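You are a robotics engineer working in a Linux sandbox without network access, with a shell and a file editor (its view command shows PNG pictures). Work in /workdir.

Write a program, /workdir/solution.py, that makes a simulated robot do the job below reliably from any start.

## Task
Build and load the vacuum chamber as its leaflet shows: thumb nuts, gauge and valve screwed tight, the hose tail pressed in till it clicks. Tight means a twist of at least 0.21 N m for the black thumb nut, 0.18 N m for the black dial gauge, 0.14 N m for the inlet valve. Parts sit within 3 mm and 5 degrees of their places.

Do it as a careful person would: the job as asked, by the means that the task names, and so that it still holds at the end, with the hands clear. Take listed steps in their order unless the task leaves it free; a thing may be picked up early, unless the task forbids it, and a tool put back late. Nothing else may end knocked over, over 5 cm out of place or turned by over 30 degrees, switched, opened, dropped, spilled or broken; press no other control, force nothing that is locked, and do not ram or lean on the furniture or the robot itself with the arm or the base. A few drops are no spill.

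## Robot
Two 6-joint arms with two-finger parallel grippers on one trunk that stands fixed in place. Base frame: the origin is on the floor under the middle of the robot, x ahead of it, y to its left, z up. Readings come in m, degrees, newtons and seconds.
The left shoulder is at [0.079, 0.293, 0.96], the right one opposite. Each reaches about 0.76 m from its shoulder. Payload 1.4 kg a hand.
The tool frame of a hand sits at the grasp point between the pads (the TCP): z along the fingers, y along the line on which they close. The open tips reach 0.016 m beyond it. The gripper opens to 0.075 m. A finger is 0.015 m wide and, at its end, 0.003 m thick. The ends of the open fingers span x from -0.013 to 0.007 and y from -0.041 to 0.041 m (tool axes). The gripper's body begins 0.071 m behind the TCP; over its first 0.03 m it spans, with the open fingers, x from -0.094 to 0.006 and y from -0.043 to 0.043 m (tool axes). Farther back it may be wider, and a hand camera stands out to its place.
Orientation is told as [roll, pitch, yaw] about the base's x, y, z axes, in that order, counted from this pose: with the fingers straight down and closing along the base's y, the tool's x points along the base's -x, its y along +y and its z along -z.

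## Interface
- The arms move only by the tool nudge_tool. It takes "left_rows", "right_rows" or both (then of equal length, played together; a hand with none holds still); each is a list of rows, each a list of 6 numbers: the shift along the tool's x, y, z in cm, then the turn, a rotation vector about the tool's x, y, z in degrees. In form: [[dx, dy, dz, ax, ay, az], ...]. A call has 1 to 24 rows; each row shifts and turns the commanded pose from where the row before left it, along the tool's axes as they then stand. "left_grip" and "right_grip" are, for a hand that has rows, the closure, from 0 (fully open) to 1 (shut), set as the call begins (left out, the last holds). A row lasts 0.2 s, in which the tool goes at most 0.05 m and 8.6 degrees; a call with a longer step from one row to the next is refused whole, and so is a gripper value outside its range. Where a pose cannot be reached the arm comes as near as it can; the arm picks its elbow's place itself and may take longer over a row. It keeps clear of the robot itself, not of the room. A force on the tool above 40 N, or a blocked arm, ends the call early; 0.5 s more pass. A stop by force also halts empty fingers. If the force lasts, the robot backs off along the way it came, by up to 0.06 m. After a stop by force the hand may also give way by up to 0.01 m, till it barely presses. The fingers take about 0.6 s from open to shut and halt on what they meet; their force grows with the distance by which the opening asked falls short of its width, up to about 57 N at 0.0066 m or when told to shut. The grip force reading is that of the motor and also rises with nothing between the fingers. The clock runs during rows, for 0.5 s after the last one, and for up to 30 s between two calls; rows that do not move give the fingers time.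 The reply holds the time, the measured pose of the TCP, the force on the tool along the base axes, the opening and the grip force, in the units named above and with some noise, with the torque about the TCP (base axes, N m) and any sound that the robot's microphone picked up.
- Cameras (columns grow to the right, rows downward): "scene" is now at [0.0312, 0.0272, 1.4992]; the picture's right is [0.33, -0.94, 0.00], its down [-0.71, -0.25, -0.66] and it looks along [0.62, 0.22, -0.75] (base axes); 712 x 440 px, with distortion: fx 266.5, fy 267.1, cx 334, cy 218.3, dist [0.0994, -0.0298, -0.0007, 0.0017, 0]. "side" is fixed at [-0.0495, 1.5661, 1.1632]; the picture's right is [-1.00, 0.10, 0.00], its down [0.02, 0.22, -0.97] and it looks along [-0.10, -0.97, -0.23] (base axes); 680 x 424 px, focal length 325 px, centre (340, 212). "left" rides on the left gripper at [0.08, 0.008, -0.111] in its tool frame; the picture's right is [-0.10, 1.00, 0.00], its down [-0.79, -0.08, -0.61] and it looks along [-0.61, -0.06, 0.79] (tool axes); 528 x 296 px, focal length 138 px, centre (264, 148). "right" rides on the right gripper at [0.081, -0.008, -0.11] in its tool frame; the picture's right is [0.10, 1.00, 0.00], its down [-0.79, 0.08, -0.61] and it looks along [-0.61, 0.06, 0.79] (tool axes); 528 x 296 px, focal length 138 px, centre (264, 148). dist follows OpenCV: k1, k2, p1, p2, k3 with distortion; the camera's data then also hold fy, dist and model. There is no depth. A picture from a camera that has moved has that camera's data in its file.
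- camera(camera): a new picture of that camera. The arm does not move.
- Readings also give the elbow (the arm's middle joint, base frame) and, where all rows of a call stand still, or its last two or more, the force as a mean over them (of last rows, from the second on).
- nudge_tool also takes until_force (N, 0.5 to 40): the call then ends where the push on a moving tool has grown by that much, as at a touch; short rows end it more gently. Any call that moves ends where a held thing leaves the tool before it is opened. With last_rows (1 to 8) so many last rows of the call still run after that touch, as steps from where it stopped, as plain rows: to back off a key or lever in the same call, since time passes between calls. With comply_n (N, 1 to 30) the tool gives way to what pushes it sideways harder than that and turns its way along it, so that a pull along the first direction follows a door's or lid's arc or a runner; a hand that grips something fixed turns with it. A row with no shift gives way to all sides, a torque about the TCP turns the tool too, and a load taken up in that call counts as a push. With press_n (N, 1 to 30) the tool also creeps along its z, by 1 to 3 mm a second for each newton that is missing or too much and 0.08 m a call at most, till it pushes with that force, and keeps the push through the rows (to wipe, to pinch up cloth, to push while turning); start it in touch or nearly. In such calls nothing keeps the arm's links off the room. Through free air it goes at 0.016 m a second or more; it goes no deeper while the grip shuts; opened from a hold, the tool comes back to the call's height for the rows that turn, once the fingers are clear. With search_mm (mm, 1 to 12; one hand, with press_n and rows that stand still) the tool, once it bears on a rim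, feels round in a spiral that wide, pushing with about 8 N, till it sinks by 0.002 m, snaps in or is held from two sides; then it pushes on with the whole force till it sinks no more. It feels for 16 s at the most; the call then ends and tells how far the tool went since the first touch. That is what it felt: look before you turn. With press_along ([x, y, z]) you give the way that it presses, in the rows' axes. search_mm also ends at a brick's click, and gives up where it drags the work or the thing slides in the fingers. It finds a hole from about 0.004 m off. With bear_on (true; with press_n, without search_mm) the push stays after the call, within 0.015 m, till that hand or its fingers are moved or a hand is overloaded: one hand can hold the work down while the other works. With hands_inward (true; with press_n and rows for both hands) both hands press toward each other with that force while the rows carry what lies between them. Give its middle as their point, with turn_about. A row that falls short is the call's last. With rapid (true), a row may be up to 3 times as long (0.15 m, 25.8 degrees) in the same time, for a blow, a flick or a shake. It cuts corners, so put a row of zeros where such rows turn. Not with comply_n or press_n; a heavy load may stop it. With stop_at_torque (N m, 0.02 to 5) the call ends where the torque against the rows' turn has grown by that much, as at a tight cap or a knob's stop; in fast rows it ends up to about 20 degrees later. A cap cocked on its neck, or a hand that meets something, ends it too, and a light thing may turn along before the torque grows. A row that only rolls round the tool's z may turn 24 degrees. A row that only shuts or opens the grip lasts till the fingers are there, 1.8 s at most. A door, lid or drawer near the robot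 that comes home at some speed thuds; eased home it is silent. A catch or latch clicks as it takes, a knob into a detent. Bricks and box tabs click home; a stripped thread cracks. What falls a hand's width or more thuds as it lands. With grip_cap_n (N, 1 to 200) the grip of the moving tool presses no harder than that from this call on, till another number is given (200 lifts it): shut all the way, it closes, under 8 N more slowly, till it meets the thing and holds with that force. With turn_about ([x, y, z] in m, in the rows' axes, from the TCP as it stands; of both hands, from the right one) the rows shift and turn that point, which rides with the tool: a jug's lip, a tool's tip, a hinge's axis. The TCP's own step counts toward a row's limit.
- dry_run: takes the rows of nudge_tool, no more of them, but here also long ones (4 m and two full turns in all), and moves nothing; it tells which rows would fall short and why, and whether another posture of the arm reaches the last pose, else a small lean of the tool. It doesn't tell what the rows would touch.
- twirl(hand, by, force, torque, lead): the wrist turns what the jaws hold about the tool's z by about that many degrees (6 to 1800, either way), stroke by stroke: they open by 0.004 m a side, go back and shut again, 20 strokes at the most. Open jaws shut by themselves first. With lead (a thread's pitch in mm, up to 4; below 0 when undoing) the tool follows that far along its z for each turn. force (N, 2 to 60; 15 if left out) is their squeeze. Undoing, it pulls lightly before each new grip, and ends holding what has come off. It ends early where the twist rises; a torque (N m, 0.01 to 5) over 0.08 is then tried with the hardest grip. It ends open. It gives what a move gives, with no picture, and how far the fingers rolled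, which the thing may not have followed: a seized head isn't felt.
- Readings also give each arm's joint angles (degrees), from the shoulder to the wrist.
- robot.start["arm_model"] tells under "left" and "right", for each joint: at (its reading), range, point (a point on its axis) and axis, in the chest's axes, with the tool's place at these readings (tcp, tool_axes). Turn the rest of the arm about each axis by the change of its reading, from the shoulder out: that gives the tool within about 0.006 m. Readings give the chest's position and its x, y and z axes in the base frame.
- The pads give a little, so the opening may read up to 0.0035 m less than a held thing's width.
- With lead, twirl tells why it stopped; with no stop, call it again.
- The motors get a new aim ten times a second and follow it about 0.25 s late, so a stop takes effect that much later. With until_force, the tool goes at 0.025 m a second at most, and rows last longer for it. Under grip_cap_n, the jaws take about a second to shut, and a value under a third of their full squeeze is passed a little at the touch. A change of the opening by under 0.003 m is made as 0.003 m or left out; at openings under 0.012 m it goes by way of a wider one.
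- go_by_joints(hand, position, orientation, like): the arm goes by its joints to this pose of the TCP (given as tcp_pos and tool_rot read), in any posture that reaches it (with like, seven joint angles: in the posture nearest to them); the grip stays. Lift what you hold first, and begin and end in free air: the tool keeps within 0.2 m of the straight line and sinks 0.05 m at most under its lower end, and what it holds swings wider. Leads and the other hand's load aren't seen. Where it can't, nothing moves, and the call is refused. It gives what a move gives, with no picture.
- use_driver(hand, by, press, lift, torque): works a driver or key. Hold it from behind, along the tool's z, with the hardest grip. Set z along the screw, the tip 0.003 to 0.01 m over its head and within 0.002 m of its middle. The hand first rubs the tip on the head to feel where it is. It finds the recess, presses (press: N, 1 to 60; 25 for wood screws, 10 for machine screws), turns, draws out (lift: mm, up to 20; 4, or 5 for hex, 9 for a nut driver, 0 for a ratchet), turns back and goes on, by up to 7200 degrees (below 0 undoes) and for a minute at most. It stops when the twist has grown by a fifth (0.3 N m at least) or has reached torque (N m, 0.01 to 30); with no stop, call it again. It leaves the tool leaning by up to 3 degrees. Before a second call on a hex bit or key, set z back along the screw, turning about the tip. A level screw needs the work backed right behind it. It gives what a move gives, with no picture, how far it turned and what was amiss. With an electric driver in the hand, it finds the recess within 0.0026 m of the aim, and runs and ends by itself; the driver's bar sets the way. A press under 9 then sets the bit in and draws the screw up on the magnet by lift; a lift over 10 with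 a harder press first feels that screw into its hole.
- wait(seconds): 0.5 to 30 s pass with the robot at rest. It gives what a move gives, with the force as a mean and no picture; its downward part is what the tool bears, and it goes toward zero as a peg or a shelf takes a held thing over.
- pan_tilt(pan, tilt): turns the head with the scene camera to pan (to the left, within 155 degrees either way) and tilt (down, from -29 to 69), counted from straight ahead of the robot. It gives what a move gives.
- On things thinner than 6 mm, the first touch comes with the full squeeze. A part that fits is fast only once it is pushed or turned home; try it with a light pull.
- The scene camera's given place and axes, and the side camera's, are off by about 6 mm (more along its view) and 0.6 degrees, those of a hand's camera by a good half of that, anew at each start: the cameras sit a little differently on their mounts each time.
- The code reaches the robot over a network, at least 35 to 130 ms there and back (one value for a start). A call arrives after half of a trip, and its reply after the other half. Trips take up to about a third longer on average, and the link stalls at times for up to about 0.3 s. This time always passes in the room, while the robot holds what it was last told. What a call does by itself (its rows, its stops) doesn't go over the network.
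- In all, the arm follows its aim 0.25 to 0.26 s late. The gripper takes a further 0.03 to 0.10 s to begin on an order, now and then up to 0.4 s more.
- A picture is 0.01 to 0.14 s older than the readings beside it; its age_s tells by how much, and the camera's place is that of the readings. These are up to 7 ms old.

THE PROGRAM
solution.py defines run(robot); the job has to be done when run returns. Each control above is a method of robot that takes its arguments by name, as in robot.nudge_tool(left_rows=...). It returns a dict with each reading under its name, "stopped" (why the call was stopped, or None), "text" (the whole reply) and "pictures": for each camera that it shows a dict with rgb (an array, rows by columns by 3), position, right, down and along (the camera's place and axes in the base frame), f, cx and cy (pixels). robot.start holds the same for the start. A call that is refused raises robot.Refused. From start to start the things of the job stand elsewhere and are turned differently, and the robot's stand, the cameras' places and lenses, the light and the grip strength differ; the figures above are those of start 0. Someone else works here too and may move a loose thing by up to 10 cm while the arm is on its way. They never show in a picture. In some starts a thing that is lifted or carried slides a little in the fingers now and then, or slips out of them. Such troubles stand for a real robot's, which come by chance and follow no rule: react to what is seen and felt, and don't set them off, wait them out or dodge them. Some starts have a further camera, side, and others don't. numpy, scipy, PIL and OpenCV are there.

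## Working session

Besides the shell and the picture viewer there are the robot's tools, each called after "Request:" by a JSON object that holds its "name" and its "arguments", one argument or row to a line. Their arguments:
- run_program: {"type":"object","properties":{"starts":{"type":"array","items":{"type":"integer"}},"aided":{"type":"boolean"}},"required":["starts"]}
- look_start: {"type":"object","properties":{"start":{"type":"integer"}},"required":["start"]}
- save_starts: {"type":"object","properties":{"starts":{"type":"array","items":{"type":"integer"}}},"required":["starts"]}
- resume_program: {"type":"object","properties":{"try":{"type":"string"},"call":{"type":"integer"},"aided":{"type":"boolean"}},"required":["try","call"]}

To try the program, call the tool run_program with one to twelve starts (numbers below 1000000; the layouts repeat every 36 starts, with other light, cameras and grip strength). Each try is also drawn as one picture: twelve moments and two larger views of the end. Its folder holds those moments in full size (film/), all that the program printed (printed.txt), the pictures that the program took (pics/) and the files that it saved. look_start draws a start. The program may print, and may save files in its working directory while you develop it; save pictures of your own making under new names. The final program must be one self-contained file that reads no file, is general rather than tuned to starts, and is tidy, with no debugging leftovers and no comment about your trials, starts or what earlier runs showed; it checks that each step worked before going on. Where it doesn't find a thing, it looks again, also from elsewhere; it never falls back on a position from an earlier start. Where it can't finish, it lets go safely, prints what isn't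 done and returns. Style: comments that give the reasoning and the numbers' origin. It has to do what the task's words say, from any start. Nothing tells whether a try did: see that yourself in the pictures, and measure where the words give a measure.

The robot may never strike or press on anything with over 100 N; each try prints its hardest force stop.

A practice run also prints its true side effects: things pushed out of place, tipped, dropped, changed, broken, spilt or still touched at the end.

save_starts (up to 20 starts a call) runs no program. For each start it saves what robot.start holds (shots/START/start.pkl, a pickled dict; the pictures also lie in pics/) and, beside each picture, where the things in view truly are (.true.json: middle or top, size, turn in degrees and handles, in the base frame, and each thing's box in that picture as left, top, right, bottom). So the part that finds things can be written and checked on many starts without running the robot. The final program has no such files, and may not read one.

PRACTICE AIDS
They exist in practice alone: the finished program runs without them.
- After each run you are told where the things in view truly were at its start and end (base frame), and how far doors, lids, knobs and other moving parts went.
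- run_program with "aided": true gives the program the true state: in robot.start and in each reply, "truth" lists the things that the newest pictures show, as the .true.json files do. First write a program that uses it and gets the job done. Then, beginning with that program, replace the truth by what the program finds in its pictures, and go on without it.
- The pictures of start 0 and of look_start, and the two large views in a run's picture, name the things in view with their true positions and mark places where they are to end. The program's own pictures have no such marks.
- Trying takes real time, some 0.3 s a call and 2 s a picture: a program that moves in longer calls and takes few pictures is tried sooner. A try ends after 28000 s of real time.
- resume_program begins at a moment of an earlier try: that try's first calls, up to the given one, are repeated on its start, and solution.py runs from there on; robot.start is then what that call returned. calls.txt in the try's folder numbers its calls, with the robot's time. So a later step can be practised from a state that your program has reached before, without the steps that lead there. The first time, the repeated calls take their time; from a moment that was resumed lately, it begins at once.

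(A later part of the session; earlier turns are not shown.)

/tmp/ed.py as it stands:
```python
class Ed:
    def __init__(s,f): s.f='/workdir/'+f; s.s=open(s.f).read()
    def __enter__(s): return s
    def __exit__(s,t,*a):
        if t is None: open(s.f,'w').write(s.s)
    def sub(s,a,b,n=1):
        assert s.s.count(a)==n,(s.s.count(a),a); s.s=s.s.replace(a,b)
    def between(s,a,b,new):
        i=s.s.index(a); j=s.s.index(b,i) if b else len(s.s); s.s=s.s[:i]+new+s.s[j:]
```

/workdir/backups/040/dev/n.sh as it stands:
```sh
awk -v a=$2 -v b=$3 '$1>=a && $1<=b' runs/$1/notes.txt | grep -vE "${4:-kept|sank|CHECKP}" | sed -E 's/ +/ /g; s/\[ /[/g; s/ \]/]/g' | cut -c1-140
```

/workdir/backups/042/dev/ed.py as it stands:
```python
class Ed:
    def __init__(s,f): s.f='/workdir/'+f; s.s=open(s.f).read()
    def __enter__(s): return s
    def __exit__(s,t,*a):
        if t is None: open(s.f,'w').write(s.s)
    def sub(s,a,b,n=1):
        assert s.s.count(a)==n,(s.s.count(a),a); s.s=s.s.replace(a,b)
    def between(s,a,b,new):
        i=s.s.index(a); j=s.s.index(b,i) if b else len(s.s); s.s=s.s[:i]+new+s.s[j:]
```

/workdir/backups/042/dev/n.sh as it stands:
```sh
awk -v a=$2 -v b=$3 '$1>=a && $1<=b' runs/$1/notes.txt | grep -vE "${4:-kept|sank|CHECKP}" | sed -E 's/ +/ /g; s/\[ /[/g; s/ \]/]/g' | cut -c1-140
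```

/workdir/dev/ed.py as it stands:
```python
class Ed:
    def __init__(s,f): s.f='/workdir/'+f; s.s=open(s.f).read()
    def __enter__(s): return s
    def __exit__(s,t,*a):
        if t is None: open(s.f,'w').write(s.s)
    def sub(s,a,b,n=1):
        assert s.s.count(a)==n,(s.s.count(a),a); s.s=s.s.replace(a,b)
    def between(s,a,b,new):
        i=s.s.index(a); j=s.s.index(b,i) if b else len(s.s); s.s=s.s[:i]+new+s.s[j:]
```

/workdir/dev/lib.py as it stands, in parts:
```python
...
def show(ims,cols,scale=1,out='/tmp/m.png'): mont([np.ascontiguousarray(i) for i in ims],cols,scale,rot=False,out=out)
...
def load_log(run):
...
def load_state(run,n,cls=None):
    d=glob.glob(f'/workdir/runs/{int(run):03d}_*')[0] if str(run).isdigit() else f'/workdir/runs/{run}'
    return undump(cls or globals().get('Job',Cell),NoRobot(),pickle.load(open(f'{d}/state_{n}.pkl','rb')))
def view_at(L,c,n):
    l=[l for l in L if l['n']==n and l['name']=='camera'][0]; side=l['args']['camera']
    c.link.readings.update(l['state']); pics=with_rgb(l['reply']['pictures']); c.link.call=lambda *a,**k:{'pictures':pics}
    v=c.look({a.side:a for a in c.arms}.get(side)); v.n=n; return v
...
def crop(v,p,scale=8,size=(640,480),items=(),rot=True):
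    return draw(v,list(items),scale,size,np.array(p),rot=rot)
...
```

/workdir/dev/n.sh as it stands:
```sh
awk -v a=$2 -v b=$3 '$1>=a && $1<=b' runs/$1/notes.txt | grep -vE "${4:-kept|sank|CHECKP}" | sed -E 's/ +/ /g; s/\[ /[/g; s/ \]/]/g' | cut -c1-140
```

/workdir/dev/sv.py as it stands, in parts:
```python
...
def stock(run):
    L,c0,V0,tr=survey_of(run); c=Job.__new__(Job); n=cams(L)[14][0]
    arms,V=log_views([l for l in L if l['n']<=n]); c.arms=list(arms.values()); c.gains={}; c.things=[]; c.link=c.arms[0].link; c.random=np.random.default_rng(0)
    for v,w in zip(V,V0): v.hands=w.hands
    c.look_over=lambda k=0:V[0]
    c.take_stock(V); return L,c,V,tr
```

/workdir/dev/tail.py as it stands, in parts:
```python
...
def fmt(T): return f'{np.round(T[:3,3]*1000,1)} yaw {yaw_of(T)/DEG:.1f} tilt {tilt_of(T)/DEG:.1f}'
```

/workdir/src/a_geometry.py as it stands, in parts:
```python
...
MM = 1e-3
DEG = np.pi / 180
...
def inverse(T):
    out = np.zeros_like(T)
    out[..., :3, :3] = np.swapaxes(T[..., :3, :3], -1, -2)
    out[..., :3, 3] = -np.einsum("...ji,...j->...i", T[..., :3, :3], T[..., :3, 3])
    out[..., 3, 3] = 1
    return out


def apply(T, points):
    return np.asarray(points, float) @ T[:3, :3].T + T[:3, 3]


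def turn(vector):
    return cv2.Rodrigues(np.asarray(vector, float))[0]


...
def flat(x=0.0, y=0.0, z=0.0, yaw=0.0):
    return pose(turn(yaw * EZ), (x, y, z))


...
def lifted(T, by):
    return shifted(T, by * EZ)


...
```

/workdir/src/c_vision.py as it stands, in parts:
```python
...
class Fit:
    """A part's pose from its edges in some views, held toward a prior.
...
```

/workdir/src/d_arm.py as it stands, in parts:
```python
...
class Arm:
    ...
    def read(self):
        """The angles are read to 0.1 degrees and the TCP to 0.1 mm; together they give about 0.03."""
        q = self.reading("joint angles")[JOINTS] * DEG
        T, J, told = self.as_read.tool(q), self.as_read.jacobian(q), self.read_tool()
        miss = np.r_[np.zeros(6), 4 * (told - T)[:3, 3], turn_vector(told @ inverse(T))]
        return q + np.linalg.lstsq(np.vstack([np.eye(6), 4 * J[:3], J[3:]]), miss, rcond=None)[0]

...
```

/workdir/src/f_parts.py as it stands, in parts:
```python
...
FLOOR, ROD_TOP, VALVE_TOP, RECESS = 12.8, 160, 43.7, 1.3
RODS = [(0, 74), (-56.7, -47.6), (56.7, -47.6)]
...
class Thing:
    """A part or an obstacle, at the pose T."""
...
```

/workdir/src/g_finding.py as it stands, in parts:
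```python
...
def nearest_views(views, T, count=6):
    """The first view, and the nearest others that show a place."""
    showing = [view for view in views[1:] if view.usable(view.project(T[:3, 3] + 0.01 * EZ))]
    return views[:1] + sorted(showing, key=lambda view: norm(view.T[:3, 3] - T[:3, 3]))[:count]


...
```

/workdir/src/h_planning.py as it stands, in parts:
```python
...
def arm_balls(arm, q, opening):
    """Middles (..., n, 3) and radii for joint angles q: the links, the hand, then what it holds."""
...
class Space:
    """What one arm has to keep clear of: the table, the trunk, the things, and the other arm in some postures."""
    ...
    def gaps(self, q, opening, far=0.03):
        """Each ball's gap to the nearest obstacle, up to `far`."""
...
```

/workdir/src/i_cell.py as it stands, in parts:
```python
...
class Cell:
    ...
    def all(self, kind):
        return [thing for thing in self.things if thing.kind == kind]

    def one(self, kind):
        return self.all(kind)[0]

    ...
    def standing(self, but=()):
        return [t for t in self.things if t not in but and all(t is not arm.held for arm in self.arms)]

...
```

```bash
cd /workdir && cat > /tmp/a.py <<'EOF'
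exec(open('/workdir/dev/lib.py').read())
run='042_start37'; L=load_log(run); c=load_state(run,970)
ims=[]
t=min(c.all('nut'),key=lambda t:t.T[0,3]); T=flat(.239,-.202,.74)
print(fmt(t.T))
for n in (947,961,963):
    v=view_at(L,c,n); ims.append(crop(v,T[:3,3],4,(500,400),[(t.solids,T)]))
print([l['args'].get('camera') for l in L if 963<l['n']<972])
c=load_state(run,51); a=c.arms[0]
l=[l for l in L if l['n']==51][0]; c.link.readings.update(l['state'])
m,r=arm_balls(a,a.q,a.opening); g=Space(a,c.standing()).gaps(a.q,a.opening,.1); k=np.argsort(g)[:5]; print(g[k]*1000,apply(inverse(a.tool),m[k])*1000)
b=c.one('base')
for rod in RODS: print(apply(inverse(a.tool),apply(b.T,np.r_[rod,ROD_TOP]*MM))*1000)
print(l['state']['left_contact_force'],l['state']['left_moment'],a.tool)
for t in c.standing(): print(t.kind,round(Space(a,[t]).gaps(a.q,a.opening,.2)[r>.006].min()*1000),end='; ')
v=view_at(L,c,41); ims.append(crop(v,c.one('cradle').T[:3,3],2,(500,400),[]))
os.system('rm -f /tmp/m.png'); show(ims,2)
EOF
python /tmp/a.py; bash dev/n.sh 042_start37 41 58 "stops so far: 1, the hardest at 40 N$|watch|kept|candidate|CHECKP|anchor"; ls runs/042_start37/film
```

```text
[ 238.9 -219.1  740.5] yaw -10.0 tilt 0.0
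[None, None, None, None, None, None, None, None]
[22.23 22.62 23.17 23.44 24.11] [[  4.5 -24.5  14. ]
 [  4.5  24.5  14. ]
 [  1.5 -24.5  14. ]
 [  1.5  24.5  14. ]
 [ -1.5 -24.5  14. ]]
[ 162.77  -14.75 -165.35]
[  43.22  -58.65 -123.14]
[  53.02   54.09 -130.45]
[-1.4, 0.2, 9.8] [0.11, 0.48, 0.05] [[-0.94  0.09  0.32  0.56]
 [ 0.07  1.   -0.06  0.14]
 [-0.32 -0.03 -0.95  0.8 ]
 [ 0.    0.    0.    1.  ]]
base 33; tray 75; lid 75; red gasket 75; black gasket 75; cradle 58; sinker 75; tube 73; nut 75; nut 75; nut 75; washer 75; washer 75; washer 75; ring 75; ring 75; gauge 75; valve 75; tail 75; blank 75; blank 75; blank 75; battens 75; clutter 75;  41 sight cradle [-0.14 -0.12 0.45] -0.10 0.67 0.89
 42 jogged [12.96 -11.49 -0.] [13.29 -12.19 0.]
 43 jogged [13.29 -12.19 0.] [13.64 -11.14 0.]
 44 jogged [13.64 -11.14 0.] [14.12 -9.12 0.]
 45 jogged [14.12 -9.12 0.] [14.46 -6.71 0.]
 46 jogged [14.46 -6.71 0.] [14.6 -5.76 0.]
 47 jogged [14.6 -5.76 0.] [14.65 -4.14 0.]
 48 sank -35.83 32.63 0.78
 49 sank -32.63 31.92 0.78
 50 sank -31.92 29.98 0.78
 51 sank -29.98 29.01 0.78
 51 at grasp [-10.26 3.49 29.01] [-1.53 5.35 -1.86]
 51 FAILED the fingers do not get round the cradle
 57 inspected cradle [574.12 137.29 740.] 0.75 [574.1 138.8 740.8] yaw -3.4 tilt 0.7
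 57 ASIDE cradle left 0.86 1.51 24.00 [574.1 138.8 739.4] yaw -3.4 tilt 0.0 [610. 210. 740.] yaw 30.0 tilt 0.0
 58 ~ stops so far: 1, the hardest at 40 N | stopped in row 17 (left hand): the force on the tool passed its limit at 40 N (the readings are
 58 FAILED the left arm was stopped: stopped in row 17 (left hand): the force on the tool passed its limit at 40 N (the readings are from af
00_0s.png
01_46s.png
02_122s.png
03_242s.png
04_389s.png
05_573s.png
06_878s.png
07_1115s.png
08_1380s.png
09_1668s.png
10_1952s.png
11_2398s.png
```

View /tmp/m.png

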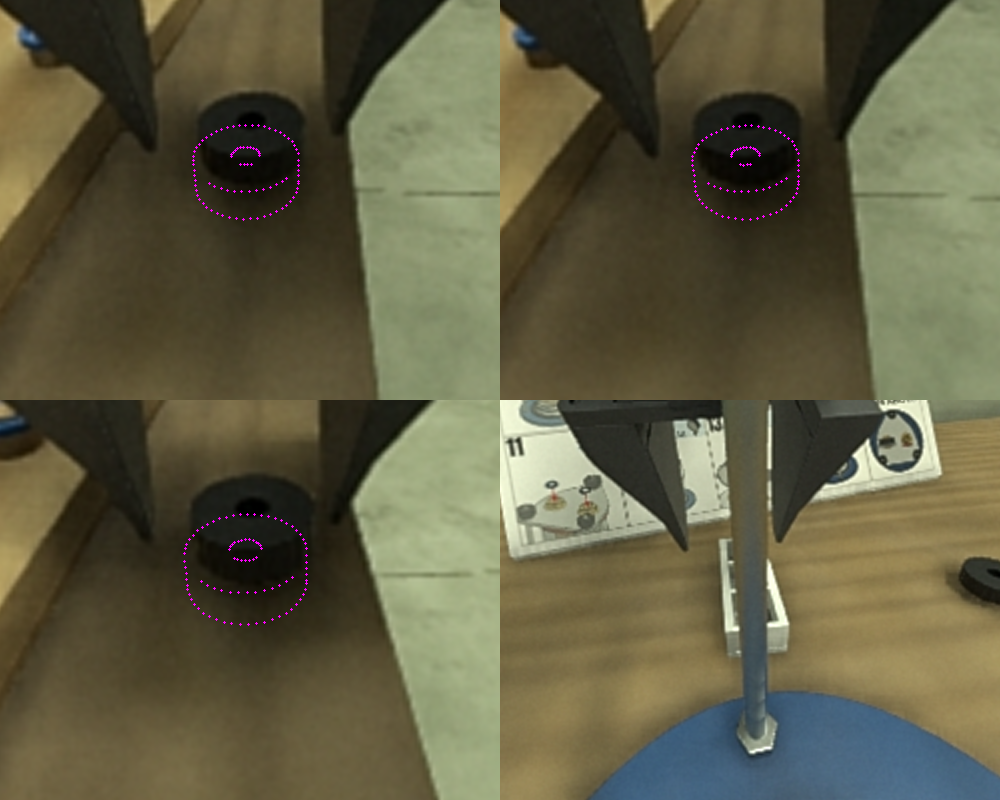

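```bash
cd /workdir && bash dev/n.sh 042_start37 0 36 "zzz" | head -30; cat src/g_finding.py; sed -n 1,140p src/i_cell.py
```

```text
 36 candidate base [423.65 148.87 737.5] 0.98 0.42
 36 candidate base [443.82 132.36 742.04] 0.55 0.20
 36 candidate base [409.51 121.07 739.19] 0.47 0.18
 36 candidate base [447.84 162.94 740.55] 0.45 0.19
 36 candidate base [388.92 165.46 739.11] 0.38 0.20
 36 candidate base [420.46 196.26 746.32] 0.37 0.16
 36 candidate base [363.38 140.63 736.77] 0.37 0.19
 36 candidate base [444.63 96.3 735.52] 0.37 0.23
 36 candidate base [409.7 195.39 740.8] 0.34 0.15
 36 candidate base [470.03 147.78 742.73] 0.34 0.16
 36 candidate tray [311.56 -178.37 736.51] 0.61 0.69
 36 candidate tray [306.79 -234.25 736.17] 0.39 0.40
 36 candidate tray [315.46 -121.16 739.28] 0.36 0.36
 36 candidate lid [497.61 -138.18 745.75] 0.67 0.88
 36 candidate red gasket [598.96 457.84 732.93] 0.98 0.94
 36 candidate black gasket [332.69 486.99 745.54] 0.93 0.84
 36 candidate cradle [573.12 138.82 733.37] 0.77 0.85
 36 candidate sinker [273.68 344.47 734.56] 0.62 0.72
 36 candidate tube [498.18 310.51 736.15] 0.70 0.51
 36 candidate tube [498.06 310.7 736.43] 0.65 0.54
 36 candidate tube [543.7 339.33 736.99] 0.46 0.09
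 36 candidate tube [419.71 -115.34 737.05] 0.42 0.11
 36 candidate tube [722.82 2.47 743.37] 0.37 0.25
 36 candidate tube [432.16 278.69 742.73] 0.37 0.12
 36 candidate tube [592.14 316.74 740.05] 0.34 0.14
 36 candidate tube [907.64 146.81 749.3] 0.33 0.17
 36 candidate tube [734.99 -70.11 743.54] 0.32 0.21
 36 candidate tube [852.92 120.11 743.28] 0.31 0.17
 36 candidate tube [532.26 289.15 740.96] 0.30 0.10
 36 candidate tube [706.6 -28.99 731.6] 0.30 0.18


# ---------------------------------------------------------------------------
# Finding parts: colours tell roughly where one lies, its edges then tell exactly.
# Every camera is balanced so that the table's wood has one colour. The others are given
# against that, as logarithms: brightness, red over green, blue over the other two.
# ---------------------------------------------------------------------------

WOOD = np.array([135.0, 120.0, 82.0])
COLOURS = {  # mean and spread, measured on the parts
    "wood": ((-0.04, 0, 0), (0.18, 0.045, 0.06)),
    "pale": ((0.36, 0.03, -0.08), (0.12, 0.05, 0.08)),
    "haze": ((0.03, -0.11, 0.15), (0.18, 0.045, 0.06)),
    "grey": ((0.08, -0.17, 0.29), (0.22, 0.06, 0.08)),
    "white": ((0.6, -0.11, 0.3), (0.18, 0.06, 0.08)),
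    "black": ((-1.0, -0.1, 0.27), (0.3, 0.12, 0.18)),
    "blue": ((-0.27, -0.41, 0.84), (0.3, 0.16, 0.22)),
    "red": ((-0.3, 0.65, -0.39), (0.25, 0.22, 0.22)),
    "brass": ((-0.15, 0, -0.35), (0.35, 0.08, 0.18)),
}


def around(radius, z, at=(0, 0), count=12):
    a = 2 * np.pi * np.arange(count) / count
    return np.column_stack([at[0] + radius * np.cos(a), at[1] + radius * np.sin(a), 0 * a + z])


def grid(xs, ys, z):
    return np.stack(np.meshgrid(xs, ys, z), -1).reshape(-1, 3).astype(float)


def beside(colours, x, y, z):
    """One group of points for each side of a rectangle."""
    return ([(colours, grid((-0.6 * x, 0, 0.6 * x), (side * y,), z)) for side in (1, -1)]
            + [(colours, grid((-x, x), (-0.3 * y, 0, 0.3 * y), z))])


# kind: (height of its foot over the table, [(colours, points in mm)]); a "-" before colours means "not".
# The first group is the same whichever way the part is turned.
PAINT = {
    "base": (0, [("blue", np.vstack([around(80, 12, count=18), around(62, 12)])), ("-blue", around(99, 6, count=18))]),
    "tray": (0, [("pale", around(20, 18)), ("pale", grid(np.arange(-130, 140, 33), (-18, 22), 18)),
                 ("-pale", np.vstack([grid(np.arange(-120, 140, 40), (-42,), 0), grid((-156, 162), (-10, 20), 9)])),
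                 ("-wood pale", np.vstack([around(7, 27, at, 6) for at in PEGS]))]),
    "lid": (12, [("grey", around(5, 6, count=4)),
                 ("grey", np.vstack([grid((-12, 0, 12), (30, 45), 6), grid((-40, -20, 0, 20, 40), (-33, -46), 6)])),
                 ("-grey white", np.vstack([around(12, 16, at, 6) for at in PORTS.values()])),
                 ("-grey", np.array([(0, -74, 6), (-62, 45, 6), (62, 45, 6), (-76, 0, 6), (76, 0, 6)])),
                 ("grey", np.array([(0.85 * x, 0.85 * y, 6) for x, y in RODS]))]),
    "red gasket": (0, [("red", around(54, 8, count=20)), ("-red", np.vstack([around(36, 5), around(72, 5)]))]),
    "black gasket": (12, [("black", around(54, 3, count=20)), ("-black", around(38, 3)), ("-black", around(70, 3))]),
    "cradle": (0, [("white grey", around(10, 20)), ("white grey", grid((-32, -16, 16, 32), (-11, 0, 11), 20)),
                   ("-white", grid(POCKETS, (0,), 20)), *beside("white", 36, 13, 20)[::2],
                   *beside("-white grey", 52, 30, 10)]),
    "sinker": (0, [("grey", around(11, 12)), ("grey", grid((-32, -18, 18, 32), (-9, 0, 9), 12)),
                   *beside("-grey white", 49, 26, 6)]),
    "tube": (0, [("haze grey", np.vstack([around(42, z) for z in (10, 55, 100)])),
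                 ("-haze grey", around(130, 55)), ("-haze grey", grid((0,), (-66, 66), (30, 55, 80)))]),
    "nut": (0, [("black", around(9, 13, count=8)), ("-black", around(26, 7)), ("wood haze", around(26, 7))]),
}


def wood_gains(views, table):
    """Gains that give the table its standard colour; most of these points show bare wood."""
    seen = [sample(view.rgb, pixels)[view.usable(pixels)] for view in views for pixels in [view.project(table)]]
    return WOOD / np.maximum(np.median(np.vstack(seen), 0), 10)


def colour_shares(view):
    """For each colour a picture of how surely a pixel has it."""
    r, g, b = np.log((cv2.GaussianBlur(view.balanced, (0, 0), 0.6) + 3) / (WOOD + 3)).transpose(2, 0, 1)
    colour = np.dstack([(r + g + b) / 3, r - g, b - (r + g) / 2])
    odds = {name: np.exp(-0.5 * np.sum(((colour - mean) / spread) ** 2, -1))
            for name, (mean, spread) in COLOURS.items()}
    total = sum(odds.values()) + 0.003
    return {name: odd / total for name, odd in odds.items()}


def paint_score(view, paint, places, yaw):
    """How well the colours round each place suit the part: 0 to 1."""
    score = np.ones(len(places))
    for colours, points in paint:
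        live = np.flatnonzero(score > 0.15)
        pixels = view.project(places[live, None] + apply(flat(yaw=yaw), points * MM))
        usable = view.usable(pixels)
        u, v = np.moveaxis(np.round(pixels).astype(int) * usable[..., None], -1, 0)
        share = sum(view.shares[name][v, u] for name in colours.lstrip("-").split())
        share = 1 - share if colours[0] == "-" else share
        score[live] *= np.sum(share * usable, 1) / np.maximum(usable.sum(1), 0.6 * len(points))
    return score * (score > 0.15)


def candidates(view, kind, low, high, known, count):
    """The likeliest poses of a part on the table between two corners, best first, with their scores."""
    foot, paint = PAINT[kind]
    view.shares = view.shares or colour_shares(view)
    size, symmetry = max(norm(points[:, :2]).max() for _, points in paint) * MM, SHAPES[kind][1]
    step = np.clip(size / 15, 3 * MM, 6 * MM)
    places = grid(np.arange(low[0], high[0], step), np.arange(low[1], high[1], step), TABLE + foot * MM)
    places = places[paint_score(view, paint[:1], places, 0) > 0.3]
    for thing in known:
        places = places[thing.shadow_distance(places) > 8 * MM]
    yaws = np.arange(0, 2 * np.pi / symmetry, 1.5 * step / size) if symmetry and kind != "base" else [0.0]
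    scores = np.array([paint_score(view, paint, places, yaw) for yaw in yaws])
    best, found = scores.max(0), []
    while len(found) < count and best.any():
        k = best.argmax()
        found.append((flat(*places[k], yaws[scores[:, k].argmax()]), best[k]))
        best = np.where(norm(places - places[k]) < max(0.025, 0.3 * size), 0, best)
    return found


def search(views, kind, low, high, known, count=1):
    """Fits of up to `count` parts of a kind, sought by colour in the first view and checked by their edges in all.

    Even the tube matches by over 0.5, a chance place by 0.25 at the most.
    """
    sought, found = Thing(kind, np.eye(4)), []
    solids = joined(sought, tray_parts(sought) if kind == "tray" else [])
    others = [(thing.solids, thing.T) for thing in known]
    for T, score in candidates(views[0], kind, low, high, known, count + 12):
        if len(found) >= count and score < 0.8 * found[count - 1][0]:
            break
        if kind == "base":  # its colour is the same all round; the rods and rails tell its turn
            T = max((Fit(views[:1], solids, T @ flat(yaw=yaw * DEG), (5, 5, 0.5, 0.1, 0.1, 5), reaches=(3, 2))
                     for yaw in range(0, 360, 10)), key=lambda fit: fit.match).T
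        fit = Fit(views[:1], solids, T, (8, 8, 0.5, 0.1, 0.1, 6), others, reaches=(4, 3, 2, 1.5))
        fit = Fit(nearest_views(views, T), solids, T, (8, 8, 5, 1, 1, 6), others, (6, 4, 3, 2, 1.5, 1.5), fit.T)
        note("  candidate", kind, fit.T[:3, 3] * 1000, score, fit.match)  #dev
        if fit.match > 0.37 and all(norm((fit.T - other.T)[:3, 3]) > 20 * MM for _, other in found):
            found = sorted(found + [(score * fit.match, fit)], key=lambda f: -f[0])
    return [fit for merit, fit in found[:count] if merit > 0.15 * PLAINNESS.get(kind, 1)]


def nearest_views(views, T, count=6):
    """The first view, and the nearest others that show a place."""
    showing = [view for view in views[1:] if view.usable(view.project(T[:3, 3] + 0.01 * EZ))]
    return views[:1] + sorted(showing, key=lambda view: norm(view.T[:3, 3] - T[:3, 3]))[:count]


def table_edges(view):
    """The x of the table's front edge and the y of its left end: where the wood's colour ends."""
    view.shares = view.shares or colour_shares(view)
    xs, ys = np.arange(0.1, 0.6, 4 * MM), np.arange(-0.3, 0.9, 4 * MM)
    pixels = view.project(grid(xs, ys, TABLE)).reshape(len(ys), len(xs), 2)
    wood = (sample(view.shares["wood"] + view.shares["pale"], pixels) > 0.7) & view.usable(pixels)
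    front = np.argmax(wood[ys < 0.35].mean(0) > 0.55)
    return xs[front], ys[np.flatnonzero(wood[:, front + 2:].mean(1) > 0.5)[-1]]


# ---------------------------------------------------------------------------
# The robot at its table: looking, getting about, and keeping track of the things.
# ---------------------------------------------------------------------------

# Places for the left hand's camera, mirrored for the right: TCP, then heading, lean and roll in degrees.
# They differ in every joint, so that each joint's offset shows, and stay 7 cm over the rods.
SURVEY = [((0.30, 0.42, 0.99), 5, 10, 0), ((0.47, 0.44, 0.98), -20, 30, 15), ((0.50, 0.22, 0.98), -25, 28, -20),
          ((0.36, 0.22, 0.98), -55, 20, -35), ((0.33, 0.13, 0.99), 10, 20, 25), ((0.45, 0.05, 0.99), -35, 42, 0),
          ((0.27, 0.26, 0.97), -30, 5, 10)]
PARKED = ((0.24, 0.56, 1.06), 55, 25, 0)  # out of the head camera's way
WORKSPACE = (0.15, -0.45), (0.92, 0.72)
HEAD_TURNS = [(4, 55), (22, 50), (-16, 50)]  # pan and tilt; the first shows the whole workspace
COUNTS = {"nut": 3}


class Missing(Failed):
    def __init__(self, thing):
        super().__init__(f"the {thing.kind} is not where it was")
        self.thing = thing


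class Cell:
    def __init__(self, robot):
        self.link = Link(robot)
        self.arms = [Arm(self.link, side) for side in ("left", "right")]
        self.things, self.gains, self.head_error, self.random = [], {}, np.eye(4), np.random.default_rng(0)
        self.front = self.left_end = None  # the table's edges
        self.first_views = []

    def all(self, kind):
        return [thing for thing in self.things if thing.kind == kind]

    def one(self, kind):
        return self.all(kind)[0]

    def other(self, arm):
        return self.arms[arm is self.arms[0]]

    def standing(self, but=()):
        return [t for t in self.things if t not in but and all(t is not arm.held for arm in self.arms)]

    # ----- getting about

    def posture(self, arm, place):
        at, *angles = place
        heading, lean, roll = np.array(angles) * DEG * [arm.chain.sign, 1, arm.chain.sign]
        return arm.chain.solve(pose(hand_axes(heading, lean, roll), np.array(at) * [1, arm.chain.sign, 1]))

    def go(self, arm, q, pace=0.03, may_park=True):
        """Go round the things with a wide margin; failing that, with the other arm parked, or with a narrow one.

        A load is kept well over the table, where it can be taken up again if it slips.
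        """
        arm.realign()
        for margin in (0.018, 0.018, 0.008) if may_park else (0.018, 0.008):
            least_x = self.front + 0.08 if arm.held and margin > 0.01 else -np.inf
            path = Space(arm, self.standing(), self.other(arm)).route(arm.q, q, arm.opening, margin, least_x)
            if path is not None:
                return arm.follow(arm.timed(path, pace))
            note("  no way", arm.side, margin)  #dev
            if may_park:
                self.park(self.other(arm))
        raise Failed(f"no clear way for the {arm.side} arm")

    def park(self, arm):
        q = self.posture(arm, PARKED)
        if norm(q - arm.q) > 10 * DEG:
            self.go(arm, q, 0.035, False)

    def make_room(self, arm, postures):
        """Park the other arm if it stands near these postures."""
        other = self.other(arm)
        if Space(other, [], arm, postures).clearance(other.q, other.opening) < 0.012:
            self.park(other)

    # ----- looking

    def look(self, arm=None):
        """A picture from a hand's camera, or else from the head's."""
        if arm:
            view = arm.look()
        else:
            view = View(self.link.call("camera", camera="scene")["pictures"]["scene"])
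            view.T = view.T @ self.head_error
        view.balance(self.gains.get(arm.side if arm else "scene", np.ones(3)))
        view.hands = [(hand_solids(a.opening, a.chain.sign), a.tool) for a in self.arms if a is not arm]
        return view

    def look_over(self, turn_number=0):
        for arm in self.arms:
            if not arm.held:
                self.park(arm)
        pan, tilt = HEAD_TURNS[turn_number]
        self.link.call("pan_tilt", pan=pan, tilt=tilt)
        return self.look()

    def hiding(self, *but):
        """The things that may stand between a camera and a part."""
        for arm in self.arms:
            if arm.held:
                arm.held.T = arm.part
        return [(t.solids, t.T) for t in self.things if t not in but and t.solids
                and any(norm(t.T[:2, 3] - b.T[:2, 3]) < 0.2 for b in but)]

    def fit(self, views, thing, spread, T=None, reaches=(4, 3, 2, 1.5, 1.5), start=None):
        return Fit(views, thing.solids, thing.T if T is None else T, spread, self.hiding(thing), reaches, start)

    def sight(self, view, thing, T, doubt, rise, yaw):
        """The best fit of a resting part that may lie up to `doubt` beside T, `rise` mm higher and `yaw` degrees round."""
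        spread, fits = level_spread(T, (5, 5, rise, 0.4, 0.4, yaw)), []
        for start in (turned(T, way * yaw * DEG * EZ) for way in (0, 1, -1)):
            if all(fit.match < 0.6 * thing.plainness for fit in fits):
                outline = Outline(view, thing.solids, start, self.hiding(thing))
                slides = [outline.best_slide(start, doubt)[0], 0 * EX] if len(outline.at) > 5 else [0 * EX]
                fits += [self.fit([view], thing, spread, shifted(start, by), (3, 3, 2, 1.5, 1.5)) for by in slides]
        return max(fits, key=lambda fit: fit.match)

    def set_pose(self, thing, T):
        """Take over a part's place and yaw, for it and all that is built on it or lies on it."""
        change = flat(*T[:2, 3], 0, yaw_of(T @ inverse(thing.T))) @ inverse(flat(*thing.T[:2, 3]))
        for other in self.things:
            if other is thing or {"base": other.fitted, "tray": other.on_tray}.get(thing.kind):
                other.T = change @ other.T

    def anchored(self, view, main):
        """Correct a view's pose so that it shows the base or the tray as known; returns the correction.

        In their places they match by 0.5 to 0.95.
        """
        parts = [t for t in self.things if (t.on_tray if main.kind == "tray" else t.fitted and t.kind == "lid")]
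        solids, others, fits = joined(main, parts), self.hiding(main, *parts), []
        start = inverse(view.arm.corrections.get(main.kind, np.eye(4))) @ main.T
        spread = (3, 3, 3, 0.5, 0.5, 0.5) if main.kind == "base" else (5, 5, 2, 0.4, 0.4, 1.5)
        for reaches in ((5, 4, 3, 2, 1.5, 1.5), (3, 2, 1.5, 1.5)):
            fits.append(Fit([view], solids, main.T, spread, others, reaches, start))
            start = pose(main.T[:3, :3], fits[0].T[:3, 3])  # the shiny rods can hold a fit at a wrong turn
        outline = Outline(view, solids, main.T, others)
        if max(fit.match for fit in fits) < 0.5 and len(outline.at) > 5:  # far out, an arm may be a centimetre off
```

```bash
cd /workdir && sed -n 140,250p src/i_cell.py; cat dev/sv.py | cut -c1-220; for f in runs/0{36,37,38,39,40,42}_*/notes.txt; do grep -m1 "candidate base" $f | awk '{printf "%s ",$NF}'; done
```

```text
        if max(fit.match for fit in fits) < 0.5 and len(outline.at) > 5:  # far out, an arm may be a centimetre off
            right, down = outline.best_shift(12)[0] / view.f
            start = view.T @ pose(turn((-down, right, 0))) @ inverse(view.T) @ main.T
            far = Fit([view], solids, main.T, spread, others, (3, 2, 1.5, 1.5), start)
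            fits += [far] * all(far.match > fit.match + 0.15 for fit in fits)
        fit = max(fits, key=lambda fit: fit.match)
        correction = view.arm.corrections[main.kind] = main.T @ inverse(fit.T) if fit.match > 0.4 else np.eye(4)
        note("    anchor", view.arm.side, (fit.T[:3, 3] - main.T[:3, 3]) * 1000, turn_vector(fit.T @ inverse(main.T)) / DEG, fit.match, fit.seen)  #dev
        if fit.match < (0.3 if main.kind == "base" else 0.43) - 0.1 * main.sought and fit.seen > 0.3:
            raise Missing(main)
        view.T = correction @ view.T
        return correction

    def watch(self, arm, points, camera, postures=None, steep=False, sought=None):
        """Put a hand's camera where it sees these points well, across the line of sight of another camera,
        and clear of the other arm in its postures. Tells whether it got there."""
        worker, middle, count = self.other(arm), points.mean(0), 6000
        around_z, up, far, aside, lean, roll = self.random.uniform(
            [-180 * DEG, 10 * DEG, 0.10, -60 * DEG, 20 * DEG, -25 * DEG],
            [180 * DEG, 50 * DEG, 0.32, 60 * DEG, 85 * DEG, 25 * DEG], (count, 6)).T
        up, lean = up + steep * 30 * DEG, lean - steep * 20 * DEG
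        poses = np.tile(np.eye(4), (count, 1, 1))
        poses[:, :3, :3] = about(2, around_z + np.pi + aside) @ about(1, -lean) @ about(2, roll) @ FINGERS_DOWN
        poses[:, :3, 3] = (middle + far[:, None] * (about(2, around_z) @ about(1, -up))[..., 0]
                           - poses[:, :3, :3] @ arm.mount[:3, 3])
        q = np.vstack([arm.q, arm.chain.solve(poses)])
        stay = np.arange(len(q)) == 0
        able = arm.room(q) > 3 * DEG
        q, stay = q[able], stay[able]
        cameras = arm.chain.tool(q) @ arm.mount
        seen = (points - cameras[:, None, :3, 3]) @ cameras[:, :3, :3]
        slopes = seen[..., :2] / np.maximum(seen[..., 2:], 0.01)
        # The picture spans slopes of 1.9 by 1.07; its own fingers fill the half with y over 0.
        inside = (np.abs(slopes[..., 0]) < 1.7) & (slopes[..., 1] > -0.98) & (slopes[..., 1] < -0.08)
        sight, other_sight = (unit(middle - T[..., :3, 3]) for T in (cameras, camera))
        merit = inside.mean(1) ** 2 * norm(np.cross(sight, other_sight)) / (norm(seen.mean(1)) + 0.05) * (1 + 0.3 * stay)
        some = np.argsort(-merit)[:500]
        clearance = Space(arm, self.standing(), worker, postures).clearance(q[some], arm.opening)
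        some = some[clearance > 0.015][:80]
        tool = worker.tool if postures is None else worker.chain.tool(postures[0])
        hiding = [(hand_solids(worker.opening, worker.chain.sign), tool)] + [
            (t.solids, t.T) for t in self.standing([sought])
            if t.kind in ("base", "tray", "lid", "gauge", "valve", "blank", "sinker") and norm(t.T[:2, 3] - middle[:2]) < 0.25]
        for k in some:
            merit[k] *= unhidden(points, cameras[k, :3, 3], hiding).mean()
        for k in sorted(some, key=lambda k: -merit[k])[:5]:
            try:
                note("  watch", merit[k], stay[k], (cameras[k, :3, 3] - middle) * 1000)  #dev
                if not stay[k]:
                    self.go(arm, q[k], may_park=False)
                return bool(merit[k] > 0.3)
            except Failed:
                continue
        return False

    # ----- the first look round

    def survey(self):
        # Until the things are found, all up to the rods' height counts as taken.
        self.things = [Thing("unknown", np.eye(4), [box((170, 900), (-900, 900), (700, 915))])]
        views = [self.look_over()]
        for arm in self.arms:
            for place in SURVEY:
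                self.go(arm, self.posture(arm, place), 0.035)
                views.append(self.look(arm))
            self.park(arm)
        self.take_stock(views)

    def take_stock(self, views):
        for arm in (None, *self.arms):
            own = [view for view in views if view.arm is arm]
            gains = wood_gains(own, grid(np.arange(0.36, 0.66, 0.01), np.arange(-0.1, 0.5, 0.01), TABLE))
            self.gains[arm.side if arm else "scene"] = gains
            for view in own:
                view.balance(gains)
        calibration = Calibration(self.arms, views)
        self.head_error = calibration.head_error
        self.find_parts(views)
        level = [thing for thing in self.things if thing.kind not in ("tube", "tray")]
        calibration.level(level, [TABLE + PAINT[thing.kind][0] * MM for thing in level])
        self.head_error = calibration.head_error
        for thing in self.things:
            T = flat(*thing.T[:2, 3], TABLE + PAINT[thing.kind][0] * MM, yaw_of(thing.T))
            thing.T = Fit(nearest_views(views, T), thing.solids, T, (6, 6, 0.3, 0.05, 0.05, 3), self.hiding(thing),
                          reaches=(5, 4, 3, 2, 1.5, 1.5)).T
        tray, gasket = self.one("tray"), self.one("black gasket")
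        self.things += [*tray_parts(tray), Thing("battens", flat(*gasket.T[:2, 3], TABLE)), Thing("clutter", tray.T)]
        self.first_views, (self.front, self.left_end) = views, table_edges(views[0])

    def find_parts(self, views):
        front, left_end = table_edges(views[0])
        found, table = [], ((front, WORKSPACE[0][1]), (WORKSPACE[1][0], left_end))
        for kind in PAINT:
            count = COUNTS.get(kind, 1)
            known = found + [part for tray in found if tray.kind == "tray" for part in tray_parts(tray)]
            fits = search(views, kind, *table, known, count)
            for turn_number in range(1, len(HEAD_TURNS)):
                if len(fits) < count:
                    fits = search([self.look_over(turn_number)] + views[1:], kind, *table, known, count)
            for view in views[1:]:
                if len(fits) < count:
                    fits += search([view] + [v for v in views if v is not view], kind, *table,
                                   known + [Thing(kind, fit.T) for fit in fits], count - len(fits))
            if len(fits) < count:
                raise Failed(f"the {kind} was not found")
            found += [Thing(kind, fit.T) for fit in fits]
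        self.things = found
"""survey views of the 037 runs, calibrated, with the truth"""
exec(open('/workdir/dev/lib.py').read())
def survey_of(run):
    L=load_log(run); n=min(int(f.split('_')[-1][:-4]) for f in glob.glob(f'/workdir/runs/{run}/state_*.pkl')); c=load_state(run,n)
    for a in c.arms: a.held=None
    V=[view_at(L,c,k) for k,_ in cams(L)[:15]]; tr={}
    for v in V:
        for k,ts in true_at(L,v.n).items():
            if len(ts)>len(tr.get(k,[])): tr[k]=[flat(*t['centre'][:2],t['foot_top_z'][0],t['yaw']*DEG)@flat(0,-.0125*(k=='lid'),0) for t in ts]
    return L,c,V,tr
def stock(run):
    L,c0,V0,tr=survey_of(run); c=Job.__new__(Job); n=cams(L)[14][0]
    arms,V=log_views([l for l in L if l['n']<=n]); c.arms=list(arms.values()); c.gains={}; c.things=[]; c.link=c.arms[0].link; c.random=np.random.default_rng(0)
    for v,w in zip(V,V0): v.hands=w.hands
    c.look_over=lambda k=0:V[0]
    c.take_stock(V); return L,c,V,tr
0.78 0.77 0.79 0.84 0.72 0.82 0.81 0.80 0.79 0.84 0.85 0.78 0.81 0.81 0.79 0.80 0.83 0.84 0.81 0.83 0.82 0.42 0.83 0.78 0.84 0.75 0.78 0.80 
```

```bash
cd /workdir && cat src/e_calibration.py
```

```text
# ---------------------------------------------------------------------------
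# Calibration. The hands lie degrees off their readings because each joint's zero is
# off; that, and how each camera sits, is found from features that several pictures share.
# ---------------------------------------------------------------------------

def features(view):
    """SIFT on the picture as it would look straight down, and square to the leaflets."""
    grey, sift = cv2.cvtColor(view.rgb, cv2.COLOR_RGB2GRAY), cv2.SIFT_create(1200, contrastThreshold=0.02)
    focal = max(260.0, 1.3 * view.f)
    places, marks = [np.zeros((0, 2))], [np.zeros((0, 128), np.float32)]
    for ahead in (-EZ, unit(np.array([0.84, 0, -0.53]))):
        H = (np.array([[focal, 0, 450], [0, focal, 450], [0, 0, 1]])
             @ np.array([-EY, np.cross(ahead, -EY), ahead]) @ view.T[:3, :3] @ np.linalg.inv(view.K))
        image = cv2.warpPerspective(grey, H, (900, 900), flags=cv2.INTER_CUBIC)
        mask = cv2.erode(cv2.warpPerspective(view.free * 255, H, (900, 900)), np.ones((13, 13)))
        keys, found = sift.detectAndCompute(image, mask)
        if keys:
            # OpenCV's SIFT gives places a quarter of a pixel too far.
            back = np.column_stack([np.array([k.pt for k in keys]) - 0.25, np.ones(len(keys))]) @ np.linalg.inv(H).T
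            ahead_of_lens = back[:, 2] > 0
            places.append((back[:, :2] / back[:, 2:])[ahead_of_lens])
            marks.append(np.sqrt(found / found.sum(1, keepdims=True))[ahead_of_lens])
    return np.vstack(places), np.vstack(marks)


def shared_features(views):
    found, pairs = [features(view) for view in views], []
    for (i, (a, marks_a)), (j, (b, marks_b)) in itertools.combinations(enumerate(found), 2):
        if len(a) and len(b) and norm(views[i].T[:3, 3] - views[j].T[:3, 3]) > 0.03:
            alike = marks_a @ marks_b.T
            partner = alike.argmax(1)
            mutual = (alike.argmax(0)[partner] == np.arange(len(a))) & (alike.max(1) > 0.93)
            pairs.append((i, j, a[mutual], b[partner[mutual]]))
    return pairs


def ray_gaps(a, b, pixels_a, pixels_b, limit):
    """Angles by which matched rays miss each other, and their slopes by both cameras' poses."""
    ray_a, ray_b, baseline = a.rays(pixels_a), b.rays(pixels_b), b.T[:3, 3] - a.T[:3, 3]
    cos = np.sum(ray_a * ray_b, 1)
    far_a = (ray_a @ baseline - cos * (ray_b @ baseline)) / (1 - cos ** 2 + 1e-9)
    far_b = (cos * (ray_a @ baseline) - ray_b @ baseline) / (1 - cos ** 2 + 1e-9)
    to_a = (ray_a * far_a[:, None] + ray_b * far_b[:, None] + baseline) / 2
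    to_b = to_a - baseline
    scale = 1 / np.hypot(far_a, far_b)
    gap = unit(np.cross(ray_a, ray_b)) @ baseline * scale
    height = a.T[2, 3] + to_a[:, 2]
    good = ((np.abs(gap) < limit) & (np.minimum(far_a, far_b) > 0.06) & (np.maximum(far_a, far_b) < 1.3)
            & (cos < np.cos(5 * DEG)) & (height > 0.68) & (height < 1.15))
    n = unit(np.cross(to_a, to_b))
    slopes = np.hstack([-n, -np.cross(to_a, n), n, np.cross(to_b, n)]) * scale[:, None]
    return gap[good], slopes[good]


def finger_sighting(arm, views):
    """The fingertips tell where the camera sits on the hand, which no feature in the room does."""
    own, wires = [copy.copy(view) for view in views if view.arm is arm], finger_outline(FULL_OPENING)
    for view in own:
        view.T = arm.mount
    shift, _ = max((Outline(view, wires, np.eye(4), masked=False).best_shift(9) for view in own),
                   key=lambda found: found[1])
    return Fit(own, wires, np.eye(4), (4, 4, 4, 0.4, 0.4, 0.4), reaches=(5, 5, 4, 3, 2, 1.5, 1.5),
               start=pose(at=arm.mount[:3, :2] @ shift * 0.12 / own[0].f), masked=False)


SHARED = 36  # unknowns that hold for all pictures


class Calibration:
    """Sets the arms' offsets and mounts, and the poses of the views, by least squares.

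    The unknowns are, per arm, 6 offsets, 6 mount errors and the shift of its root; 6 for the scene camera;
    for each picture the little that these leave over (play in the gears); and the poses of parts.
    """

    def __init__(self, arms, views):
        self.arms, self.views, self.things = arms, views, []
        self.mounts, self.given = [arm.mount for arm in arms], [view.T for view in views]
        self.sightings, self.pairs = [finger_sighting(arm, views) for arm in arms], shared_features(views)
        mount = np.repeat([3 * MM, 0.35 * DEG], 3)
        joints, root = np.array([0.5, 0.5, 0.4, 2.5, 1.5, 2.5]) * DEG, np.array([1.5, 2.5, 4]) * MM
        self.spread = np.concatenate([joints, mount, root] * 2 + [2 * mount]
                                     + [np.repeat([0.5 * MM, 0.12 * DEG], 3)] * len(views))
        self.x = np.zeros(len(self.spread))
        for limit in np.repeat([0.1, 0.04, 0.015, 0.007, 0.004], 3):
            matches = self.improve(limit)
        if any(sum(n for n, view in zip(matches, views) if view.arm is arm) < 300 for arm in arms):
            raise Failed("too few shared features to calibrate the arms")

    def level(self, things, heights):
        """Go on with parts that are known to stand level at these heights."""
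        self.things = things
        for thing, height in zip(things, heights):
            level = flat(*thing.T[:2, 3], height, yaw_of(thing.T))
            self.given.append(level)
            self.x = np.r_[self.x, thing.T[:3, 3] - level[:3, 3], turn_vector(thing.T @ inverse(level))]
            self.spread = np.r_[self.spread, np.array([50, 50, 0.7]) * MM, np.array([0.1, 0.1, 10]) * DEG]
        for reach in (2, 2, 1.5, 1.5):
            self.improve(0.004, reach)

    def place(self, x):
        for k, arm in enumerate(self.arms):
            arm.offsets, mount, root = np.split(x[15 * k:15 * k + 15], (6, 12))
            arm.mount = nudged(mount) @ self.mounts[k]
            # The fingertips are only millimetres off: the root's place makes up for the wrist's pitch.
            arm.chain.root = arm.as_read.root + root + 0.29 * arm.offsets[3] * EX
        self.head_error = nudged(x[30:SHARED])
        for k, item in enumerate(self.views + self.things):
            if k >= len(self.views):
                item.T = self.given[k]
            elif item.arm:
                item.arm.locate(item)
            else:
                item.T = self.given[k] @ self.head_error
            rest = x[SHARED + 6 * k:SHARED + 6 * k + 6]
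            item.T = pose(turn(rest[3:]) @ item.T[:3, :3], item.T[:3, 3] + rest[:3])
        return np.array([item.T for item in self.views + self.things])

    def equations(self, limit, reach):
        """For pairs of poses: their numbers, the misses, and the misses' slopes and weights."""
        for i, j, pixels_a, pixels_b in self.pairs:
            gap, slopes = ray_gaps(self.views[i], self.views[j], pixels_a, pixels_b, limit)
            if len(gap) >= 6:
                yield i, j, gap, slopes, 1 / (1 + (4 * gap / limit) ** 2) ** 2 / max(limit / 2, 0.004) ** 2
        for (i, view), (k, thing) in itertools.product(enumerate(self.views), enumerate(self.things)):
            if view.usable(view.project(thing.T[:3, 3])):
                outline = Outline(view, thing.solids, thing.T, [(t.solids, t.T) for t in self.things if t is not thing])
                if len(outline.at) > 20:
                    offset, clarity = outline.measure(reach)
                    shift, spin = (part @ thing.T[:3, :3].T for part in np.hsplit(outline.jacobian(), 2))
                    slopes = np.hstack([shift, spin + np.cross(thing.T[:3, 3] - view.T[:3, 3], shift), -shift, -spin])
                    weights = outline.weights * clarity / (1 + (offset / (0.4 * reach)) ** 2) ** 2
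                    yield i, len(self.views) + k, offset, slopes, weights / 1.5 ** 2

    def improve(self, limit, reach=None):
        count = len(self.x) - SHARED
        moved, poses = [self.place(self.x + 1e-6 * e) for e in np.eye(len(self.x))[:SHARED]], self.place(self.x)
        by_unknown = np.hstack([np.array([np.hstack([m[:, :3, 3] - poses[:, :3, 3], turn_vector(
            m[:, :3, :3] @ poses[:, :3, :3].transpose(0, 2, 1))]).ravel() / 1e-6 for m in moved]).T, np.eye(count)])
        H, g, matches = np.zeros((count, count)), np.zeros(count), np.zeros(len(poses))
        for i, j, miss, slopes, weights in self.equations(limit, reach):
            both = np.r_[6 * i:6 * i + 6, 6 * j:6 * j + 6]
            H[np.ix_(both, both)] += slopes.T @ (slopes * weights[:, None])
            g[both] -= slopes.T @ (weights * miss)
            matches[[i, j]] += len(miss)
        H, g = by_unknown.T @ H @ by_unknown + np.diag(self.spread ** -2), by_unknown.T @ g - self.x / self.spread ** 2
        for k, fit in enumerate(self.sightings):
            # Less weight than the fit claims: its pictures all show the same edges.
            own, seen, weight = slice(15 * k + 6, 15 * k + 12), inverse(fit.T), fit.information / 3
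            H[own, own] += weight
            g[own] += weight @ (np.r_[seen[:3, 3], turn_vector(seen)] - self.x[own])
        self.x = self.x + np.linalg.solve(H, g)
        self.place(self.x)
        return matches
```

```bash
cd /workdir && cat > /tmp/e.py <<'EOF'
exec(open('dev/ed.py').read())
with Ed('src/g_finding.py') as e:
    e.between('''        if kind == "base":  # its colour''','''        note("  candidate"''','''        # The base's colour is the same all round: only its rods and rails tell its turn.
        fits = [Fit(views[:1], solids, T @ flat(yaw=yaw * DEG), (8, 8, 0.5, 0.1, 0.1, 6), others, (4, 3, 2, 1.5))
                for yaw in (range(0, 360, 10) if kind == "base" else [0])]
        fit = max((Fit(nearest_views(views, T), solids, fit.T, (8, 8, 5, 1, 1, 6), others, (6, 4, 3, 2, 1.5, 1.5))
                   for fit in fits), key=lambda fit: fit.match)
''')
EOF
python /tmp/e.py; sed -n '/^def search/,/^def nearest_views/p' src/g_finding.py; cat > /tmp/a.py <<'EOF'
exec(open('/workdir/dev/sv.py').read())
import time
run='042_start37'; c0=load_state(run,970)
for a in c0.arms: print(a.offsets/DEG,(a.chain.root-a.as_read.root)*1000)
_n=note
def note(*a):
    if a[1]=='base': _n(*a)
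t0=time.time(); L,c,V,tr=stock(run); print(time.time()-t0,fmt(c.one('base').T))
for a in c.arms: print(a.offsets/DEG,(a.chain.root-a.as_read.root)*1000)
t=Thing('nut',flat(.239,-.202,.74))
for cc in (c0,c):
  for n in (947,961,963):
    v=view_at(L,cc,n); f=max((Fit([v],t.solids,lifted(t.T,z*MM),(8,8,8,.4,.4,.1)) for z in(0,5,10)),key=lambda f:f.match); print((f.T-t.T)[:3,3]*1000,f.match,v.arm.q/DEG)
EOF
python /tmp/a.py
```

```text
def search(views, kind, low, high, known, count=1):
    """Fits of up to `count` parts of a kind, sought by colour in the first view and checked by their edges in all.

    Even the tube matches by over 0.5, a chance place by 0.25 at the most.
    """
    sought, found = Thing(kind, np.eye(4)), []
    solids = joined(sought, tray_parts(sought) if kind == "tray" else [])
    others = [(thing.solids, thing.T) for thing in known]
    for T, score in candidates(views[0], kind, low, high, known, count + 12):
        if len(found) >= count and score < 0.8 * found[count - 1][0]:
            break
        # The base's colour is the same all round: only its rods and rails tell its turn.
        fits = [Fit(views[:1], solids, T @ flat(yaw=yaw * DEG), (8, 8, 0.5, 0.1, 0.1, 6), others, (4, 3, 2, 1.5))
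                for yaw in (range(0, 360, 10) if kind == "base" else [0])]
        fit = max((Fit(nearest_views(views, T), solids, fit.T, (8, 8, 5, 1, 1, 6), others, (6, 4, 3, 2, 1.5, 1.5))
                   for fit in fits), key=lambda fit: fit.match)
        note("  candidate", kind, fit.T[:3, 3] * 1000, score, fit.match)  #dev
        if fit.match > 0.37 and all(norm((fit.T - other.T)[:3, 3]) > 20 * MM for _, other in found):
            found = sorted(found + [(score * fit.match, fit)], key=lambda f: -f[0])
    return [fit for merit, fit in found[:count] if merit > 0.15 * PLAINNESS.get(kind, 1)]


def nearest_views(views, T, count=6):
[-0.39  0.51 -0.08  0.27 -0.56 -1.98] [1.21 0.22 4.37]
[-0.06  0.48  0.06  2.81  0.37  1.23] [13.86  0.02  2.38]
  candidate base [423.49 148.79 737.54] 0.98 0.78
37.26154565811157 [426.5 149.4 740.3] yaw -89.2 tilt 0.2
[-0.44  0.31 -0.04  0.27 -0.53 -2.05] [ 1.24 -0.34  3.35]
[-0.11  0.36  0.07  2.79  0.39  1.19] [13.81  0.47  1.84]
[-1.68 -1.59 10.75] 0.852598158940742 [69.57 55.1  70.9  30.79 85.37 -8.77]
[-0.72 -1.31 10.93] 0.9170819462987433 [69.66 55.21 71.1  30.48 85.46 -8.77]
[-2.07 -0.99 11.55] 0.7169890298992531 [ 69.83  60.68  63.12  33.1   83.56 -13.18]
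[-0.94 -2.26 11.43] 0.8409238595789831 [69.52 54.9  70.94 30.79 85.41 -8.84]
[ 0.02 -2.01 11.59] 0.9169609218983529 [69.62 55.01 71.14 30.48 85.49 -8.84]
[-1.33 -1.66 12.23] 0.7166077029675458 [ 69.78  60.48  63.16  33.1   83.59 -13.25]
```

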